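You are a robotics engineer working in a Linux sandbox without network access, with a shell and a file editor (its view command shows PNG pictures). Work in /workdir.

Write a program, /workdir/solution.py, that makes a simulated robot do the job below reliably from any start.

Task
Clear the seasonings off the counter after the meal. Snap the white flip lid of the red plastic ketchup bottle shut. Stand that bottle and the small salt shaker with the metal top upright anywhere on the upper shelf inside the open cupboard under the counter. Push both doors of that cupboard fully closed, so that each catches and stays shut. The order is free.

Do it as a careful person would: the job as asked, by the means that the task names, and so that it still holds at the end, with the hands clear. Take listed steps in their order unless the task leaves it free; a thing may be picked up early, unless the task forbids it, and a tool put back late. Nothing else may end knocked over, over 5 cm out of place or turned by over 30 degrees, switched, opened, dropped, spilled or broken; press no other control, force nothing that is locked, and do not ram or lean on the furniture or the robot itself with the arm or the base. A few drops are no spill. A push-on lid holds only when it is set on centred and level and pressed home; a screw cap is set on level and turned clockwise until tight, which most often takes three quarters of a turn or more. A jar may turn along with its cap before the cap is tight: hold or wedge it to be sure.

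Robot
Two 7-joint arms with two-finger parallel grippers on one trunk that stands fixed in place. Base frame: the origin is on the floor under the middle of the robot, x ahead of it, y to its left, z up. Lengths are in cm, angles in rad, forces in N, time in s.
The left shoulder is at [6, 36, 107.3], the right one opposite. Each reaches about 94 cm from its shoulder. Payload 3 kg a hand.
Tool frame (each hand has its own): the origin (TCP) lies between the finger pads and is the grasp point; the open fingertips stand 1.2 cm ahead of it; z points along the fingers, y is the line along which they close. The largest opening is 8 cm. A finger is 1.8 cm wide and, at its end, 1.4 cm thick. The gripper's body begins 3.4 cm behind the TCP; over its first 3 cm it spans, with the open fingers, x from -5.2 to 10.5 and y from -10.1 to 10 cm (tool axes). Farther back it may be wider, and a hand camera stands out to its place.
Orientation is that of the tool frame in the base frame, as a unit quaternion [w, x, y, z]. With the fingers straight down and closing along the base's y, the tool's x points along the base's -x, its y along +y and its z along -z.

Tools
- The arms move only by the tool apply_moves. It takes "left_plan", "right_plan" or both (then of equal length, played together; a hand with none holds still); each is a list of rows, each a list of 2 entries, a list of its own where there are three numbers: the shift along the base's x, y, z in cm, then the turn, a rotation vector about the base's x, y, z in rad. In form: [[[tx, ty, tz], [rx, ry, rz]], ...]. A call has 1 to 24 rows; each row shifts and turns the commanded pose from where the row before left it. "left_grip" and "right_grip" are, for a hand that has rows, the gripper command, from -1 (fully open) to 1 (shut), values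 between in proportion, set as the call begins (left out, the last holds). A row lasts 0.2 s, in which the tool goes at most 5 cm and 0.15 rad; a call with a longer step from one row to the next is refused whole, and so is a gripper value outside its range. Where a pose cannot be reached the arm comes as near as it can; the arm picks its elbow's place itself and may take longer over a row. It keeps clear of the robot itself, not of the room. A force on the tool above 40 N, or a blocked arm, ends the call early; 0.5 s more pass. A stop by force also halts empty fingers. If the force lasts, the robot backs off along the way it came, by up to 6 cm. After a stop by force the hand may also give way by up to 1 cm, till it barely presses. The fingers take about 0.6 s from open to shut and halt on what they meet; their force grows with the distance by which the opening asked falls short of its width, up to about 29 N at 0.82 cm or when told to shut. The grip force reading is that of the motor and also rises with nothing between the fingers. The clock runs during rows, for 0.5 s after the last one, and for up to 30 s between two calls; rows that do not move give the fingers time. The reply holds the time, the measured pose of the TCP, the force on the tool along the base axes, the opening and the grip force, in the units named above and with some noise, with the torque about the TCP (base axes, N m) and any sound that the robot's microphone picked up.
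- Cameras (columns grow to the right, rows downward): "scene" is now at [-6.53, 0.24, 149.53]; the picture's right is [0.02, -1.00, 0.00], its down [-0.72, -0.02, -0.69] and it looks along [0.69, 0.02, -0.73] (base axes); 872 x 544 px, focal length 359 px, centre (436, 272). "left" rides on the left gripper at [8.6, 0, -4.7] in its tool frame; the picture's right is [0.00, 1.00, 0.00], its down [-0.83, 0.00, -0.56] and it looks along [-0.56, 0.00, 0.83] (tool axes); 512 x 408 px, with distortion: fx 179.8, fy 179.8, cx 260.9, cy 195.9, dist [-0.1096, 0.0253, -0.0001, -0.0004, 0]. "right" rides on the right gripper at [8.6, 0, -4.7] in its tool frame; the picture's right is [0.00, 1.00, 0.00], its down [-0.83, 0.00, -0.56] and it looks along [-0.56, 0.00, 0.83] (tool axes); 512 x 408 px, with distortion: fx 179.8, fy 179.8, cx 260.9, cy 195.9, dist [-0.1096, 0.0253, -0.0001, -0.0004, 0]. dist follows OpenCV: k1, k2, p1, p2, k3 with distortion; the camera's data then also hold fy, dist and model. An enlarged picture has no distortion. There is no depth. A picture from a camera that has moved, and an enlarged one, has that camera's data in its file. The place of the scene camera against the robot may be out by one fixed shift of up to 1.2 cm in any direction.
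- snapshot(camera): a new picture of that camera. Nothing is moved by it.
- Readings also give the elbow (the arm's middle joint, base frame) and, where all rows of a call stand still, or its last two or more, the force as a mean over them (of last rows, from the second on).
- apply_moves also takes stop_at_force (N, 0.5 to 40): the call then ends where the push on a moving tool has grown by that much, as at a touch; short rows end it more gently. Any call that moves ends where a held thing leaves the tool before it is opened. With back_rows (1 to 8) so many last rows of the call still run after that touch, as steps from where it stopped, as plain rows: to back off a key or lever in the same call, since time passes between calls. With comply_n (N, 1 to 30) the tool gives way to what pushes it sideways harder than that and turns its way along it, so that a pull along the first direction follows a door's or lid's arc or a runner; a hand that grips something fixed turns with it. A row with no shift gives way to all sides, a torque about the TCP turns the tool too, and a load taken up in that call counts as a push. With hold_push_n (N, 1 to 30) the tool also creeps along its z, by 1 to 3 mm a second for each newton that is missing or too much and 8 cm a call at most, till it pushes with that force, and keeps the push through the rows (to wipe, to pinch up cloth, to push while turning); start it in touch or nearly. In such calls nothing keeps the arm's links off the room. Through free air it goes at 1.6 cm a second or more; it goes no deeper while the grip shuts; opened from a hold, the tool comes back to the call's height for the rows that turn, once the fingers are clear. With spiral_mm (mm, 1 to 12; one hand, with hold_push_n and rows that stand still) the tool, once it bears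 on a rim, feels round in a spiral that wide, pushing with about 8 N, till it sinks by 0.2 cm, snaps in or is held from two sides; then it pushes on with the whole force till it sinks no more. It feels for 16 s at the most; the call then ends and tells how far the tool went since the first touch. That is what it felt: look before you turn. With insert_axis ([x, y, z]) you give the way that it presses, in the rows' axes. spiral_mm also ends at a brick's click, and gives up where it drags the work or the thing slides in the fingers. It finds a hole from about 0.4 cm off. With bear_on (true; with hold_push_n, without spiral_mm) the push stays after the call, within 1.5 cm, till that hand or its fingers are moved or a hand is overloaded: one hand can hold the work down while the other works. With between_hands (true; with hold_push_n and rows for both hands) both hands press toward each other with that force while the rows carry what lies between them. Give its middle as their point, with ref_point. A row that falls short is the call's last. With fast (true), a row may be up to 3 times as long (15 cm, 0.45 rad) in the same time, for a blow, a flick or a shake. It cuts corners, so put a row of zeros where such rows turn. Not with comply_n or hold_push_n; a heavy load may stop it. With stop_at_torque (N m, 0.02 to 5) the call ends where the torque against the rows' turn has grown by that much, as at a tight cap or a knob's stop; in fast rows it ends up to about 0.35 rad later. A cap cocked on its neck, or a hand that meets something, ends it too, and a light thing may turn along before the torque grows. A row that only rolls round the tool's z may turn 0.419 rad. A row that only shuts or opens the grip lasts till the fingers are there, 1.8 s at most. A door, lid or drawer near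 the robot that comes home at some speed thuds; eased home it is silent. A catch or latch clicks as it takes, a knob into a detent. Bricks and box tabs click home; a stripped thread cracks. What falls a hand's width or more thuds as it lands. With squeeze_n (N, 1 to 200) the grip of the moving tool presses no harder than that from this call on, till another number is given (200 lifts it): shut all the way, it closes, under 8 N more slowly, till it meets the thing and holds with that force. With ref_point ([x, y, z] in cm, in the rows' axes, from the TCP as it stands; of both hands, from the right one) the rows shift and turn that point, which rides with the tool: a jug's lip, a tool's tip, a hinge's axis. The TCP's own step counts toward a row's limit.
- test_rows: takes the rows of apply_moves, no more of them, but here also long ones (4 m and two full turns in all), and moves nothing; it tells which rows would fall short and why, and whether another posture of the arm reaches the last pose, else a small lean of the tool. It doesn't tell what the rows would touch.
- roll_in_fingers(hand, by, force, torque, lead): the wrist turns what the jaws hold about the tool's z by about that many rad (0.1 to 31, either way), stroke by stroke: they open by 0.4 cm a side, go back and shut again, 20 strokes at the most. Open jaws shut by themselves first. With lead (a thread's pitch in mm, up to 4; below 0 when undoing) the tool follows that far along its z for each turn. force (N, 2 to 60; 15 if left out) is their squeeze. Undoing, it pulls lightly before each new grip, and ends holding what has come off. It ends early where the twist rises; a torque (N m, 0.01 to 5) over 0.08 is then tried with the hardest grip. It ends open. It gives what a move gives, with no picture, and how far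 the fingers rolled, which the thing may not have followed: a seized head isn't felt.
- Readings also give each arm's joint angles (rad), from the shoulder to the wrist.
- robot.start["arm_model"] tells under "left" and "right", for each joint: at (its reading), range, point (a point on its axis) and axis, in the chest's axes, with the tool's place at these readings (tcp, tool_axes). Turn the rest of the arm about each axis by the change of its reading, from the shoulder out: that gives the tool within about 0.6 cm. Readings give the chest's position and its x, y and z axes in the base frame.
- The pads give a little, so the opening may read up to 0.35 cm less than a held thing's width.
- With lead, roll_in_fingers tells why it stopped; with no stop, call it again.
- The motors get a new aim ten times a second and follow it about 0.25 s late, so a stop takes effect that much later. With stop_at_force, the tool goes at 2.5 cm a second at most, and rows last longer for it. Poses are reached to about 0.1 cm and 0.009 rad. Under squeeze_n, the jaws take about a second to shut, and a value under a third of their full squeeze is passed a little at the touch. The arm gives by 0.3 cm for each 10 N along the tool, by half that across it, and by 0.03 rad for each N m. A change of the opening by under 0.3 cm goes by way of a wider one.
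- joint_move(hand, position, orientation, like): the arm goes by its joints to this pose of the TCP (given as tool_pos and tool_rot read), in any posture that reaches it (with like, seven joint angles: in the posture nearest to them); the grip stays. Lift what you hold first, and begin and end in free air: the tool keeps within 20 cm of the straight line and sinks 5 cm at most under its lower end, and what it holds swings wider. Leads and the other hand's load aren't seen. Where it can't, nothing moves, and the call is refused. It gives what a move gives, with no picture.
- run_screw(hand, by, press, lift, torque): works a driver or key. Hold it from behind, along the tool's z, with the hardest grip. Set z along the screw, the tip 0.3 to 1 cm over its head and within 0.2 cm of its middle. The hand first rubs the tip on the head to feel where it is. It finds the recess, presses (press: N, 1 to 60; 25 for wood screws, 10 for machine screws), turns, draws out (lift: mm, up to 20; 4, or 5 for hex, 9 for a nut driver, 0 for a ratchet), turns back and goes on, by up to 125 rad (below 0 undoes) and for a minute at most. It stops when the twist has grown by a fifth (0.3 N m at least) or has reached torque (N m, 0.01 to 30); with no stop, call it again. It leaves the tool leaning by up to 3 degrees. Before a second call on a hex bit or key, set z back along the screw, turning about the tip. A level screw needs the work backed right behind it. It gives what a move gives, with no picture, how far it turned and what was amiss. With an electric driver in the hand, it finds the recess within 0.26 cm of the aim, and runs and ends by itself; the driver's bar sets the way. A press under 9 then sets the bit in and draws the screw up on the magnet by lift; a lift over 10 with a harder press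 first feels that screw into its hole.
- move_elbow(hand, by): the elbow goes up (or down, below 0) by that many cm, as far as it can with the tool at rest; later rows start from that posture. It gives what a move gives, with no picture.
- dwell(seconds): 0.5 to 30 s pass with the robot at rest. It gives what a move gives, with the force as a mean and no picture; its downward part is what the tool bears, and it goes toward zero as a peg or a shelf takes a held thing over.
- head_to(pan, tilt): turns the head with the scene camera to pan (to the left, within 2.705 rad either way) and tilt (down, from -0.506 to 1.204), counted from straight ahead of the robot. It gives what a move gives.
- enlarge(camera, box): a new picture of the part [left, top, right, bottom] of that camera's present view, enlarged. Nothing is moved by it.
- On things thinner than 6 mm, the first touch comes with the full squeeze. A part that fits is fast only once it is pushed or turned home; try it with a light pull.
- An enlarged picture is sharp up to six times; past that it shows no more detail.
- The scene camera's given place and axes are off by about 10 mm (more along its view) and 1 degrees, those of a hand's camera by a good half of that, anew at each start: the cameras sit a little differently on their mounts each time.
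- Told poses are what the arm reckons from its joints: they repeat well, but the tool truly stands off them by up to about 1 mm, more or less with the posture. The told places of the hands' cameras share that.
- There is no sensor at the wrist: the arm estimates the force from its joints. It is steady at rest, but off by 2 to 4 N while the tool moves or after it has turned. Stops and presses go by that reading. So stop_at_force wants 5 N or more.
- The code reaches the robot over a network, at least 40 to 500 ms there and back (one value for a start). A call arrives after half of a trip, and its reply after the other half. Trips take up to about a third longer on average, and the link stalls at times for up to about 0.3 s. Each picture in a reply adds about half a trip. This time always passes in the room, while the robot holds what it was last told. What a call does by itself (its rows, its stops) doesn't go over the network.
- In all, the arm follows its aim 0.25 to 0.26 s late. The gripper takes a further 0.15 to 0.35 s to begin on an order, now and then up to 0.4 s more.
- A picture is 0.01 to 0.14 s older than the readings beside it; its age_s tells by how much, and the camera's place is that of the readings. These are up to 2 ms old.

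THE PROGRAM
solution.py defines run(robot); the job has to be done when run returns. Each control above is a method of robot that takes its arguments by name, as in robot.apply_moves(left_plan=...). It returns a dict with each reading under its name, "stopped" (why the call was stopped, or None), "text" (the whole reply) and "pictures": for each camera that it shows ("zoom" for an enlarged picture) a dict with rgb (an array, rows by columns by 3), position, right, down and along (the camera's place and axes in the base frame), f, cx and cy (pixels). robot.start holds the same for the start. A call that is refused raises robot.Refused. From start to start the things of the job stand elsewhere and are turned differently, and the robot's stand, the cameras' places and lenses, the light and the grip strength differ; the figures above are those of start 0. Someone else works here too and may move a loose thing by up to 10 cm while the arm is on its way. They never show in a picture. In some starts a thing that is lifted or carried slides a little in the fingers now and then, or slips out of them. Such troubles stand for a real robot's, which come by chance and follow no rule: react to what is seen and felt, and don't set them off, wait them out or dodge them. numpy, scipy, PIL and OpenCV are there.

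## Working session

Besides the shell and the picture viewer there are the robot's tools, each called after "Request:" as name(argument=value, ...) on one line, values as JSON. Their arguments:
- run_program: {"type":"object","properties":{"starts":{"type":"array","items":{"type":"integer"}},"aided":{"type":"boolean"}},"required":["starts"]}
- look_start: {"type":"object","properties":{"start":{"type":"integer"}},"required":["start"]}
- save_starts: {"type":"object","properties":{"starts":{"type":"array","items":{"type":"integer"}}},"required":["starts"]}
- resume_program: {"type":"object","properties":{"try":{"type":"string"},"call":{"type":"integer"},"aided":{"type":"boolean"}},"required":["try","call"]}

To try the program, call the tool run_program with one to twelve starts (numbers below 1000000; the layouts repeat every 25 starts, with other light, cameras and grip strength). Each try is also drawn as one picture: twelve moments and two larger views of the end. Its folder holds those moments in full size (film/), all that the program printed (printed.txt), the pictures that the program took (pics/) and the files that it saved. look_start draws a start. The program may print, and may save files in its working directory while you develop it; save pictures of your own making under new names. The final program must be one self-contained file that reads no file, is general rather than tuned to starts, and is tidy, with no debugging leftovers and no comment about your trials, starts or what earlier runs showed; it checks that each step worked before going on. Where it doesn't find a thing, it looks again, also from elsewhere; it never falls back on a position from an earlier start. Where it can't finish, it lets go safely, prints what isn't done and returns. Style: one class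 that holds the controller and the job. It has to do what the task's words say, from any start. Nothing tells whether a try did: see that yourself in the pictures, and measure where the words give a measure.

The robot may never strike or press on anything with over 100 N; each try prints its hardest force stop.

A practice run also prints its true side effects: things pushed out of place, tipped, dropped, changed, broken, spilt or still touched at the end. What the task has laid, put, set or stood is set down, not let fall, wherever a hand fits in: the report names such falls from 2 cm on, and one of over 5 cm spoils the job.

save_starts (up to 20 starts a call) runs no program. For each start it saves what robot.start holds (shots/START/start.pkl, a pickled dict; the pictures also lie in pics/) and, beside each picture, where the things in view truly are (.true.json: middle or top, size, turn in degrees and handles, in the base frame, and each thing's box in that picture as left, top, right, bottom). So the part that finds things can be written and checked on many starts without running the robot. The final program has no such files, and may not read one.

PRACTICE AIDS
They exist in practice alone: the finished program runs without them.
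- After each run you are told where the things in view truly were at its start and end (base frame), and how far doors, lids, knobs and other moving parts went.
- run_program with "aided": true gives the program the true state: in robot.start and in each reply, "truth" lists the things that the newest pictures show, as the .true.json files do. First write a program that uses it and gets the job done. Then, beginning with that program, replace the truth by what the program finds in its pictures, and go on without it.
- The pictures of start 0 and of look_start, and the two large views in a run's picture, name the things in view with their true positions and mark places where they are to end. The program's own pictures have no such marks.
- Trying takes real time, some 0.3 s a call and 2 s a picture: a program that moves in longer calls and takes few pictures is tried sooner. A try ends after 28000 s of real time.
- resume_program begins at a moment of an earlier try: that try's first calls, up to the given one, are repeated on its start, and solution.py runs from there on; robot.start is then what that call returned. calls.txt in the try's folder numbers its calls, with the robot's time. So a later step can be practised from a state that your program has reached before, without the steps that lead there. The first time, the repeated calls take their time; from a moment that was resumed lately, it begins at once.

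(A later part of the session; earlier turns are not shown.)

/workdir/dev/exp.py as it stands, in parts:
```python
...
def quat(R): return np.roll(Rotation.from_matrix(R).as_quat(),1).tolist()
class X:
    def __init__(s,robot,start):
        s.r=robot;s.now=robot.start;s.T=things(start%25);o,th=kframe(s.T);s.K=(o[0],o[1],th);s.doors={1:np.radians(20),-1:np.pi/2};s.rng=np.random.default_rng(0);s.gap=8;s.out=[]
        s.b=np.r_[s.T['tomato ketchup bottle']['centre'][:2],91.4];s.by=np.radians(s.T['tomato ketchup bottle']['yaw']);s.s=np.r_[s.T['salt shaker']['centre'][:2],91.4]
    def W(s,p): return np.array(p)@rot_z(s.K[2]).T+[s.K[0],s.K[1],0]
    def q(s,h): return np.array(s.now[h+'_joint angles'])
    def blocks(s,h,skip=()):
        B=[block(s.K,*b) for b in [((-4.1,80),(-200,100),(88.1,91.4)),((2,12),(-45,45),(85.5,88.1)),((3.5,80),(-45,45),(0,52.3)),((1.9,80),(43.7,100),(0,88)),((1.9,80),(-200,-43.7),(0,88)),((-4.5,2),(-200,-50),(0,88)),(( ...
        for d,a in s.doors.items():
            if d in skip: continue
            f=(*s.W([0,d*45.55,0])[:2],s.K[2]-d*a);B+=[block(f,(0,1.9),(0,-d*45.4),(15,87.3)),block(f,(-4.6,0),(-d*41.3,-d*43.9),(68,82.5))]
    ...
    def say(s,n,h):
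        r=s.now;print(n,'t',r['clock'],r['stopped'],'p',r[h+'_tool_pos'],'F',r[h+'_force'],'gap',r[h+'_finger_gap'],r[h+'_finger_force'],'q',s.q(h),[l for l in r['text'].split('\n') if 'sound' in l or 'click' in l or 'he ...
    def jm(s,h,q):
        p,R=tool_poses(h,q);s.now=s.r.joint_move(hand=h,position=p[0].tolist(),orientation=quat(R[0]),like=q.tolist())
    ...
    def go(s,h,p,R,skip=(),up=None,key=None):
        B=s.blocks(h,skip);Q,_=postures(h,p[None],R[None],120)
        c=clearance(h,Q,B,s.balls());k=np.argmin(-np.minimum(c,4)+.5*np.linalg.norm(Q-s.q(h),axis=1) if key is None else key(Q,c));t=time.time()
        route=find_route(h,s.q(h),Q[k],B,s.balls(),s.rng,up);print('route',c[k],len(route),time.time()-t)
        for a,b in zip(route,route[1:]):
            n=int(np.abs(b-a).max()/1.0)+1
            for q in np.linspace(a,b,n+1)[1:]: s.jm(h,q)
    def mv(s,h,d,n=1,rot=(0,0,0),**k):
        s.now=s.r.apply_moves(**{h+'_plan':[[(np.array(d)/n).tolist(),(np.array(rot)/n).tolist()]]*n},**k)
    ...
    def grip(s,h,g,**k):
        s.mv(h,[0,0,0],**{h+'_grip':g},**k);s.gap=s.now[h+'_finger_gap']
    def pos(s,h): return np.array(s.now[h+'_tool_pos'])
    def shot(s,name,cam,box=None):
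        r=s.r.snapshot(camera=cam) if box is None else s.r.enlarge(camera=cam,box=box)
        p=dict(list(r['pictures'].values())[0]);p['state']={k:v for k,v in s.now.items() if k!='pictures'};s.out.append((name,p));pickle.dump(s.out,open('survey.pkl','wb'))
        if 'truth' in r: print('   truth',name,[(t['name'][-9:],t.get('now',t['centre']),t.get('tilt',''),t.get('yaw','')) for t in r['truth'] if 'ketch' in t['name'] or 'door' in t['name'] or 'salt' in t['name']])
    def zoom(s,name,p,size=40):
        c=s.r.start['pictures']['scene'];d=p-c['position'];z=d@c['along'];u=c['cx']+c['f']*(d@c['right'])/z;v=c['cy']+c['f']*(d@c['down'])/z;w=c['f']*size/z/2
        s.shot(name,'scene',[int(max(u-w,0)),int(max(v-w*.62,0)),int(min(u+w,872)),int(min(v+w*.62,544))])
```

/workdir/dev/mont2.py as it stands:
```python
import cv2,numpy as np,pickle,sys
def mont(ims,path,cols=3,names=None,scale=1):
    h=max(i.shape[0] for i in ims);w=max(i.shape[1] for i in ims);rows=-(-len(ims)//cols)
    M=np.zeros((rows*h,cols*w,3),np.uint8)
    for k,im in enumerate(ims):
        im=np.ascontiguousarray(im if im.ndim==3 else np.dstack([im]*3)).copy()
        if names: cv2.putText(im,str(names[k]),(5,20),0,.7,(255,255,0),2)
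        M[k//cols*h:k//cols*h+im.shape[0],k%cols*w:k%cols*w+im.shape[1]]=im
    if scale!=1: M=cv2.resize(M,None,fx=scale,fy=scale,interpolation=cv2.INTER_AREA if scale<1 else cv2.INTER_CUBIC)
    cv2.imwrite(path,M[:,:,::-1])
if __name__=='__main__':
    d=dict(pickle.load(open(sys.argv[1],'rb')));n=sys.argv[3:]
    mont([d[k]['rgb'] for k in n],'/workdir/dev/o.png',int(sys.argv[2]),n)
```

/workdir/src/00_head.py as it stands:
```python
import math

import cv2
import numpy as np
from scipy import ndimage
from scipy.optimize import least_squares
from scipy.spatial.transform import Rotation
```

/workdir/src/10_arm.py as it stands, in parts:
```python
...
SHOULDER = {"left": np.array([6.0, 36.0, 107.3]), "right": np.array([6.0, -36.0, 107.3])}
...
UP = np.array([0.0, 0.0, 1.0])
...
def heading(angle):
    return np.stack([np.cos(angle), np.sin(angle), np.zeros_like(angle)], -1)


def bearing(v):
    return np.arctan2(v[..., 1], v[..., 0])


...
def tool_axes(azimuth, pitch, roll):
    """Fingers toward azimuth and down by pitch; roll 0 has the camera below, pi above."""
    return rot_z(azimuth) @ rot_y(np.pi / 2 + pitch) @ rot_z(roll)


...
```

Request:
run_program(starts=[23], aided=true)

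```text
start 23: the program ran to its end; ended at 43 s after 39 calls; force stops 0; side effects: ketchup tipped; picture: runs/006_start23/film.png
truly, at the start (base frame, cm): tomato ketchup bottle flip lid middle [78.7, -0.2, 113.0], turned to 100.0 degrees (shut 0.0, open 150.0); tomato ketchup bottle middle [81.4, 0.2, 101.2], turned 98.0 degrees; salt shaker middle [61.5, -28.4, 95.8], turned -38.0 degrees; left cupboard door middle [49.3, 5.5, 51.3], turned to 20.0 degrees (shut 0.0, open 108.0); right cupboard door middle [33.5, -63.0, 51.3], turned to 90.0 degrees (shut 0.0, open 108.0)
truly, at the end (base frame, cm): tomato ketchup bottle flip lid middle [103.9, 4.4, 97.6], turned to 134.0 degrees (shut 0.0, open 150.0); tomato ketchup bottle middle [93.0, 2.3, 94.0], turned 100.0 degrees; salt shaker middle [61.5, -28.4, 95.8], turned -38.0 degrees; left cupboard door middle [49.3, 5.5, 51.3], turned to 20.0 degrees (shut 0.0, open 108.0); right cupboard door middle [33.5, -63.0, 51.3], turned to 90.0 degrees (shut 0.0, open 108.0); kitchen scale tare button middle [81.9, 17.5, 93.3], slid to -0.0 (shut 0.0, open 0.2)
truly, parts that move: tomato ketchup bottle flip lid turns from 0 (shut) to 150 (open) degrees: 100 at the start, 100 to 136.5 on the way, 134 at the end; left cupboard door turns from 0 (shut) to 108 (open) degrees: 20 at the start, 20 to 20 on the way, 20 at the end; right cupboard door turns from 0 (shut) to 108 (open) degrees: 90 at the start, 90 to 90 on the way, 90 at the end; kitchen scale tare button slides from 0 (shut) to 2 (open) mm: -0 at the start, -0 to -0 on the way, -0 at the end
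 [81.45, 0.08, 113.88] F [-1.2, 1.6, 0.1] gap 0.0 24.5 q [ 0.42  0.59 -0.    1.55 -0.19 -0.14  0.18] [] [(' flip lid', 134.0, ''), ('up bottle', [93.0, 2.3, 94.0], 90), ('lt shaker', [61.5, -28.4, 95.8], 0), ('oard door', 20.0, ''), ('oard door', 90.0, ''), ('re button', -0.0, ''), ('hen scale', [90.5, 23.0, 92.3], 0), ('tea towel', [64.9, 31.0, 91.7], ''), ('dip dish', [118.0, -5.0, 92.9], 0), ('lid', [124.0, 11.0, 108.1], 0)]
   truth held [(' flip lid', 134.0, '', ''), ('up bottle', [93.0, 2.3, 94.0], 90, 100.0), ('lt shaker', [61.5, -28.4, 95.8], 0, -38.0), ('oard door', 20.0, '', ''), ('oard door', 90.0, '', '')]
   truth lift [(' flip lid', 134.0, '', ''), ('up bottle', [93.0, 2.3, 94.0], 90, 100.0), ('lt shaker', [61.5, -28.4, 95.8], 0, -38.0), ('oard door', 20.0, '', ''), ('oard door', 90.0, '', '')]
carry t 33.8 None p [61.5, -9.86, 113.88] F [2.1, 0.1, -0.8] gap 0.0 23.8 q [ 0.6  -0.01 -0.17  2.46 -0.04 -0.45  0.02] [] [(' flip lid', 134.0, ''), ('up bottle', [93.0, 2.3, 94.0], 90), ('lt shaker', [61.5, -28.4, 95.8], 0), ('oard door', 20.0, ''), ('oard door', 90.0, ''), ('re button', -0.0, '')]
   truth carry [(' flip lid', 134.0, '', ''), ('up bottle', [93.0, 2.3, 94.0], 90, 100.0), ('lt shaker', [61.5, -28.4, 95.8], 0, -38.0), ('oard door', 20.0, '', ''), ('oard door', 90.0, '', '')]
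set t 38.6 None p [61.42, -9.92, 108.99] F [0.5, -2.8, -1.4] gap 0.0 24.3 q [ 0.59  0.1  -0.17  2.48 -0.06 -0.57  0.05] [] [(' flip lid', 134.0, ''), ('up bottle', [93.0, 2.3, 94.0], 90), ('lt shaker', [61.5, -28.4, 95.8], 0), ('oard door', 20.0, ''), ('oard door', 90.0, ''), ('re button', -0.0, ''), ('tea towel', [64.9, 31.0, 91.7], '')]
dwell t 40.3 None p [61.43, -9.92, 108.99] F [-0.4, -3.2, -0.3] gap 0.0 24.6 q [ 0.59  0.1  -0.17  2.48 -0.06 -0.57  0.05] [] [(' flip lid', 134.0, ''), ('up bottle', [93.0, 2.3, 94.0], 90), ('lt shaker', [61.5, -28.4, 95.8], 0), ('oard door', 20.0, ''), ('oard door', 90.0, ''), ('re button', -0.0, ''), ('tea towel', [64.9, 31.0, 91.7], '')]
back t 43.2 None p [54.95, -13.02, 112.23] F [0.2, -1.8, -1.5] gap 8.0 0.0 q [ 0.59 -0.17 -0.14  2.7   0.02 -0.53 -0.04] [] [(' flip lid', 134.0, ''), ('up bottle', [93.0, 2.3, 94.0], 90), ('lt shaker', [61.5, -28.4, 95.8], 0), ('oard door', 20.0, ''), ('oard door', 90.0, ''), ('re button', -0.0, '')]
   truth after [(' flip lid', 134.0, '', ''), ('up bottle', [93.0, 2.3, 94.0], 90, 100.0), ('lt shaker', [61.5, -28.4, 95.8], 0, -38.0), ('oard door', 20.0, '', ''), ('oard door', 90.0, '', '')]
```

```bash
cd /workdir; grep -v truth runs/006_start23/printed.txt | cut -c1-250 | head -14; python3 dev/mont2.py runs/006_start23/survey.pkl 3 l0 l1 l2 l3 l4 l5; python3 -c "
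import cv2;i=cv2.imread('dev/o.png');cv2.imwrite('dev/o.png',cv2.resize(i,None,fx=.5,fy=.5,interpolation=cv2.INTER_AREA))"
```

```text
shut t 1.6 None p [49.94, -36.16, 139.15] F [-0.6, -0.2, -1.1] gap 0.0 23.7 q [ 0.06 -0.21 -0.05  1.46 -0.01  1.89  0.01] [] [(' flip lid', 100.0, ''), ('up bottle', [81.4, 0.2, 101.2], 0), ('lt shaker', [61.5, -28.4, 95.8], 0), ('oard door', 20.0, '
route 3.1437320709228516 2 0.002438783645629883
above t 5.5 None p [74.78, -0.83, 118.55] F [1.1, 0.2, -1.5] gap 0.0 24.2 q [ 0.37  0.32  0.1   1.71 -0.16  0.25  0.15] [] [(' flip lid', 100.0, ''), ('up bottle', [81.4, 0.2, 101.2], 0), ('lt shaker', [61.5, -28.4, 95.8], 0), ('oard door', 20.0, '')
down t 6.5 None p [74.72, -0.77, 114.96] F [1.5, -0.5, -0.5] gap 0.0 24.8 q [ 0.39  0.35  0.08  1.76 -0.18  0.17  0.17] [] [(' flip lid', 100.0, ''), ('up bottle', [81.4, 0.2, 101.2], 0), ('lt shaker', [61.5, -28.4, 95.8], 0), ('oard door', 20.0, '')
push t 7.8 None p [76.75, -0.61, 114.92] F [0.6, -1.0, -0.2] gap 0.0 23.6 q [ 0.37  0.41  0.1   1.67 -0.17  0.2   0.14] [] [(' flip lid', 102.2, ''), ('up bottle', [81.7, 0.2, 101.2], 2), ('lt shaker', [61.5, -28.4, 95.8], 0), ('oard door', 20.0, '')
push t 9.3 None p [78.23, -0.29, 114.73] F [1.9, -0.6, -1.0] gap 0.0 24.1 q [ 0.36  0.46  0.1   1.6  -0.16  0.22  0.13] [] [(' flip lid', 122.5, ''), ('up bottle', [82.8, 0.4, 101.3], 8), ('lt shaker', [61.5, -28.4, 95.8], 0), ('oard door', 20.0, '')
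push t 10.5 None p [79.68, -0.1, 114.55] F [0.9, -0.1, -0.8] gap 0.0 24.2 q [ 0.35  0.51  0.11  1.53 -0.15  0.24  0.12] [] [(' flip lid', 134.2, ''), ('up bottle', [83.7, 0.6, 101.4], 13), ('lt shaker', [61.5, -28.4, 95.8], 0), ('oard door', 20.0, ''
push t 11.8 None p [81.25, 0.15, 114.13] F [0.5, -1.4, -1.9] gap 0.0 24.3 q [ 0.35  0.56  0.12  1.45 -0.15  0.26  0.1 ] [] [(' flip lid', 136.5, ''), ('up bottle', [92.8, 2.3, 94.5], 87), ('lt shaker', [61.5, -28.4, 95.8], 0), ('oard door', 20.0, '')
push t 13.1 None p [81.91, 0.16, 114.12] F [3.0, -0.7, 0.2] gap 0.0 24.2 q [ 0.35  0.58  0.12  1.42 -0.15  0.28  0.09] [] [(' flip lid', 134.0, ''), ('up bottle', [93.0, 2.3, 94.0], 90), ('lt shaker', [61.5, -28.4, 95.8], 0), ('oard door', 20.0, ''),
press t 16.0 None p [81.87, 0.14, 112.05] F [-1.2, 1.0, -0.5] gap 0.0 24.2 q [ 0.35  0.6   0.11  1.44 -0.15  0.23  0.1 ] [] [(' flip lid', 134.0, ''), ('up bottle', [93.0, 2.3, 94.0], 90), ('lt shaker', [61.5, -28.4, 95.8], 0), ('oard door', 20.0, ''
clock: 16.0
left_tool_pos: [40.78, 4.72, 137.74]
left_tool_rot: [0.0, 0.0, 1.0, 0.0]
left_force: [-0.7, 0.9, 0.3]
```

View /workdir/dev/o.png

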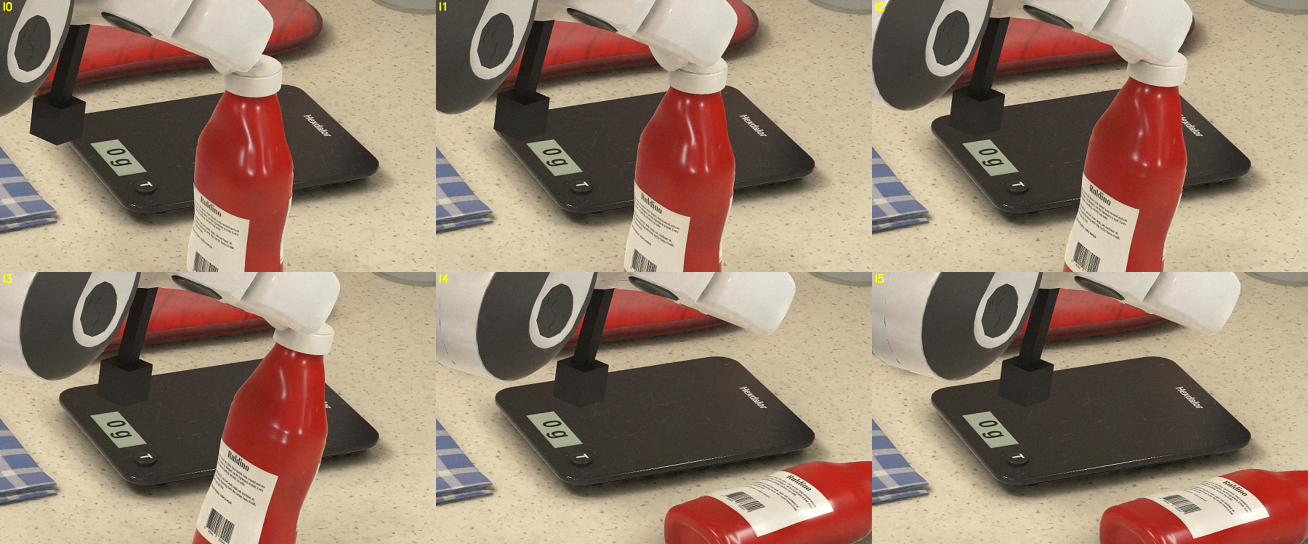

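```bash
cd /workdir; python3 - <<'E'
s=open('dev/exp.py').read()
s=s.replace("for t in r.get('truth',[]) if 'shelf' not in t['name']]","for t in r.get('truth',[]) if any(k in t['name'] for k in s.watch)]").replace("class X:\n","class X:\n    watch=('ketch',)\n").replace("if 'ketch' in t['name'] or 'door' in t['name'] or 'salt' in t['name']","if any(k in t['name'] for k in s.watch)").replace("if 'truth' in r: print","if 0: print")
s=s.replace("'q',s.q(h),","").replace("[l for l in r['text'].split('\\n') if 'sound' in l or 'click' in l or 'hear' in l]","[(k,v) for k,v in r.items() if not k.startswith(('left','right','chest','clock','text','stopped','pictures','truth','head'))]")
open('dev/exp.py','w').write(s)
E
cat > solution.py <<'E'
exec(open('/workdir/dev/exp.py').read())
def run(robot):
    x=X(robot,23);h='right'
    x.grip(h,1)
    b=x.b;back=heading(np.array(x.by+np.pi/2));az=bearing(b-SHOULDER[h]);R=tool_axes(az,np.radians(40),0.)
    piv=b+back*2+[0,0,19.7]
    def tcp(a,off=0,rho=2.6):
        a=np.radians(a);u=-back*np.cos(a)+UP*np.sin(a);n=back*np.sin(a)+UP*np.cos(a)
        corners=np.array([[sx*.9,sy*1.4,1.2] for sx in(-1,1) for sy in (-1,1)])@R.T;d=corners@n;w=np.exp(-(d-d.min())/.3);c=w@corners/w.sum()
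        return piv+u*rho+n*(0.95+off)-c+n*(c@n-d.min())
    x.go(h,tcp(100,2.5)+[0,0,4],R)
    x.mv(h,tcp(100,1.)-x.pos(h),3);x.say('down',h);x.zoom('l0',piv,20)
    for k,a in enumerate([100,95,90,80,70,55,40,25,12]):
        x.mv(h,tcp(a)-x.pos(h),2);x.say(f'push {a}',h)
    x.zoom('l1',piv,20)
    x.mv(h,[0,0,-2],10,stop_at_force=15);x.say('press',h);x.zoom('l6',piv,20)
    x.mv(h,[0,0,4],2);x.say('up',h);x.zoom('l7',piv,20)
    x.grip(h,-1)
    R=tool_axes(az,np.radians(25),0.);g=b+[0,0,18.6]
    x.go(h,g-8*R[:,2],R);x.say('pre',h);x.shot('pre',h)
    x.mv(h,g-x.pos(h),4);x.say('at',h)
    x.grip(h,1);x.say('grip',h);x.zoom('g',piv,30)
    x.mv(h,[0,0,4],4);x.say('lift',h);x.now=robot.dwell(seconds=1);x.say('dwell',h);x.shot('held',h);x.zoom('lift',piv,40)
    x.mv(h,[-15,-5,0],8);x.say('carry',h);x.zoom('carry',x.pos(h),40)
    x.mv(h,[0,0,-5],20,stop_at_force=6);x.say('set',h);x.now=robot.dwell(seconds=1);x.say('dwell',h)
    x.grip(h,-1);x.mv(h,-8*R[:,2],4);x.say('back',h);x.shot('after',h)
E
```

```text
(no output)
```

Request:
run_program(starts=[23], aided=true)

```text
start 23: the program ran to its end; ended at 47 s after 39 calls; force stops 0; side effects: none; picture: runs/007_start23/film.png
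truly, at the start (base frame, cm): tomato ketchup bottle flip lid middle [78.7, -0.2, 113.0], turned to 100.0 degrees (shut 0.0, open 150.0); tomato ketchup bottle middle [81.4, 0.2, 101.2], turned 98.0 degrees; salt shaker middle [61.5, -28.4, 95.8], turned -38.0 degrees; left cupboard door middle [49.3, 5.5, 51.3], turned to 20.0 degrees (shut 0.0, open 108.0); right cupboard door middle [33.5, -63.0, 51.3], turned to 90.0 degrees (shut 0.0, open 108.0)
truly, at the end (base frame, cm): tomato ketchup bottle flip lid middle [66.4, -4.8, 111.4], turned to -0.0 degrees (shut 0.0, open 150.0); tomato ketchup bottle middle [66.4, -4.8, 101.2], turned 98.0 degrees; salt shaker middle [61.5, -28.4, 95.8], turned -38.0 degrees; left cupboard door middle [49.3, 5.5, 51.3], turned to 20.0 degrees (shut 0.0, open 108.0); right cupboard door middle [33.5, -63.0, 51.3], turned to 90.0 degrees (shut 0.0, open 108.0); kitchen scale tare button middle [81.9, 17.5, 93.3], slid to -0.0 (shut 0.0, open 0.2); tea towel middle [64.9, 31.0, 91.7], its own corners [[55.4, 17.2, 91.5], [56.0, 17.1, 91.7], [56.0, 18.1, 91.8], [55.7, 18.2, 91.9]], 26% lying open
truly, parts that move: tomato ketchup bottle flip lid turns from 0 (shut) to 150 (open) degrees: 100 at the start, -0 to 100 on the way, -0 at the end; left cupboard door turns from 0 (shut) to 108 (open) degrees: 20 at the start, 20 to 20 on the way, 20 at the end; right cupboard door turns from 0 (shut) to 108 (open) degrees: 90 at the start, 90 to 90 on the way, 90 at the end; kitchen scale tare button slides from 0 (shut) to 2 (open) mm: -0 at the start, -0 to -0 on the way, -0 at the end
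 0)]
push 55 t 13.3 None p [78.65, 0.57, 114.44] F [1.3, 0.5, -1.5] gap 0.0 24.4 [] [(' flip lid', 56.4, ''), ('up bottle', [81.4, 0.2, 101.2], 0)]
push 40 t 14.4 None p [79.63, 0.75, 114.77] F [1.5, 0.1, -1.1] gap 0.0 23.9 [] [(' flip lid', 45.0, ''), ('up bottle', [81.4, 0.2, 101.2], 0)]
push 25 t 15.4 None p [80.59, 0.68, 114.58] F [1.4, -1.3, -1.9] gap 0.0 23.7 [] [(' flip lid', 28.5, ''), ('up bottle', [81.4, 0.2, 101.2], 0)]
push 12 t 16.5 None p [81.25, 0.52, 114.04] F [1.5, 0.0, -0.6] gap 0.0 24.3 [] [(' flip lid', 14.8, ''), ('up bottle', [81.4, 0.2, 101.2], 0)]
press t 19.3 stopped in row 9 (right hand): the force on the tool changed by as much as was asked; the commanded pose now lies on the row's line, as far along as the tool got p [81.17, 0.47, 113.32] F [1.9, 0.2, 3.6] gap 0.0 24.2 [('heard', 'click')] [(' flip lid', -0.0, ''), ('up bottle', [81.4, 0.2, 101.2], 0)]
up t 20.5 None p [81.21, 0.47, 117.24] F [1.6, -0.8, 0.1] gap 0.0 24.2 [] [(' flip lid', -0.0, ''), ('up bottle', [81.4, 0.2, 101.2], 0)]
route 3.6257495880126953 5 0.07668781280517578
pre t 28.0 None p [74.88, -2.91, 113.36] F [1.7, -0.8, -0.4] gap 7.97 0.1 [] [(' flip lid', -0.0, ''), ('up bottle', [81.4, 0.2, 101.2], 0)]
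at t 29.6 None p [81.31, 0.14, 110.04] F [1.2, 2.0, 1.5] gap 7.97 0.0 [] [(' flip lid', -0.0, ''), ('up bottle', [81.4, 0.2, 101.2], 0)]
grip t 31.3 None p [81.36, 0.19, 110.02] F [2.4, 1.2, 1.8] gap 3.93 31.1 [] [(' flip lid', 0.0, ''), ('up bottle', [81.4, 0.2, 101.2], 0)]
lift t 33.0 None p [81.41, 0.07, 113.99] F [2.7, -1.5, -1.6] gap 3.93 31.4 [] [(' flip lid', 0.0, ''), ('up bottle', [81.4, 0.1, 105.1], 0)]
dwell t 34.6 None p [81.35, 0.2, 114.03] F [1.3, 1.1, -0.9] gap 3.93 31.0 [] [(' flip lid', 0.0, ''), ('up bottle', [81.4, 0.2, 105.2], 0)]
carry t 37.3 None p [66.33, -4.83, 113.98] F [0.6, 0.0, -2.4] gap 3.93 30.9 [] [(' flip lid', 0.1, ''), ('up bottle', [66.4, -4.8, 105.1], 0)]
set t 42.0 stopped in row 19 (right hand): the force on the tool changed by as much as was asked; the commanded pose now lies on the row's line, as far along as the tool got p [66.37, -4.77, 110.04] F [2.1, 1.2, 0.5] gap 3.93 31.1 [] [(' flip lid', 0.1, ''), ('up bottle', [66.4, -4.8, 101.2], 0)]
dwell t 43.6 None p [66.36, -4.77, 110.04] F [2.2, 1.2, 0.3] gap 3.93 31.4 [] [(' flip lid', 0.1, ''), ('up bottle', [66.4, -4.8, 101.2], 0)]
back t 46.9 None p [59.87, -7.91, 113.38] F [1.3, -0.1, 0.8] gap 8.0 0.0 [] [(' flip lid', -0.0, ''), ('up bottle', [66.4, -4.8, 101.2], 0)]
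```

```bash
cd /workdir; cat $(ls -d runs/* | tail -1)/printed.txt | cut -c1-220 | head -16
```

```text
route 3.124856472015381 2 0.003274202346801758
down t 6.8 None p [75.1, 0.04, 113.5] F [1.9, 1.5, 0.0] gap 0.0 24.8 [] [(' flip lid', 100.0, ''), ('up bottle', [81.4, 0.2, 101.2], 0)]
push 100 t 8.1 None p [76.13, 0.2, 113.52] F [0.8, 0.8, -0.6] gap 0.0 23.6 [] [(' flip lid', 100.0, ''), ('up bottle', [81.4, 0.2, 101.2], 0)]
push 95 t 9.1 None p [76.31, 0.23, 113.72] F [1.6, 0.3, -2.7] gap 0.0 24.1 [] [(' flip lid', 97.9, ''), ('up bottle', [81.4, 0.2, 101.2], 0)]
push 90 t 10.2 None p [76.58, 0.29, 113.81] F [1.3, -1.1, 0.5] gap 0.0 23.7 [] [(' flip lid', 92.0, ''), ('up bottle', [81.4, 0.2, 101.2], 0)]
push 80 t 11.2 None p [76.97, 0.31, 113.95] F [1.5, -1.8, -1.4] gap 0.0 24.3 [] [(' flip lid', 83.3, ''), ('up bottle', [81.4, 0.2, 101.2], 0)]
push 70 t 12.3 None p [77.6, 0.43, 114.24] F [0.5, -0.7, -0.7] gap 0.0 24.4 [] [(' flip lid', 72.2, ''), ('up bottle', [81.4, 0.2, 101.2], 0)]
push 55 t 13.3 None p [78.65, 0.57, 114.44] F [1.3, 0.5, -1.5] gap 0.0 24.4 [] [(' flip lid', 56.4, ''), ('up bottle', [81.4, 0.2, 101.2], 0)]
push 40 t 14.4 None p [79.63, 0.75, 114.77] F [1.5, 0.1, -1.1] gap 0.0 23.9 [] [(' flip lid', 45.0, ''), ('up bottle', [81.4, 0.2, 101.2], 0)]
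push 25 t 15.4 None p [80.59, 0.68, 114.58] F [1.4, -1.3, -1.9] gap 0.0 23.7 [] [(' flip lid', 28.5, ''), ('up bottle', [81.4, 0.2, 101.2], 0)]
push 12 t 16.5 None p [81.25, 0.52, 114.04] F [1.5, 0.0, -0.6] gap 0.0 24.3 [] [(' flip lid', 14.8, ''), ('up bottle', [81.4, 0.2, 101.2], 0)]
press t 19.3 stopped in row 9 (right hand): the force on the tool changed by as much as was asked; the commanded pose now lies on the row's line, as far along as the tool got p [81.17, 0.47, 113.32] F [1.9, 0.2, 3.6] gap
up t 20.5 None p [81.21, 0.47, 117.24] F [1.6, -0.8, 0.1] gap 0.0 24.2 [] [(' flip lid', -0.0, ''), ('up bottle', [81.4, 0.2, 101.2], 0)]
route 3.6257495880126953 5 0.07668781280517578
pre t 28.0 None p [74.88, -2.91, 113.36] F [1.7, -0.8, -0.4] gap 7.97 0.1 [] [(' flip lid', -0.0, ''), ('up bottle', [81.4, 0.2, 101.2], 0)]
at t 29.6 None p [81.31, 0.14, 110.04] F [1.2, 2.0, 1.5] gap 7.97 0.0 [] [(' flip lid', -0.0, ''), ('up bottle', [81.4, 0.2, 101.2], 0)]
```

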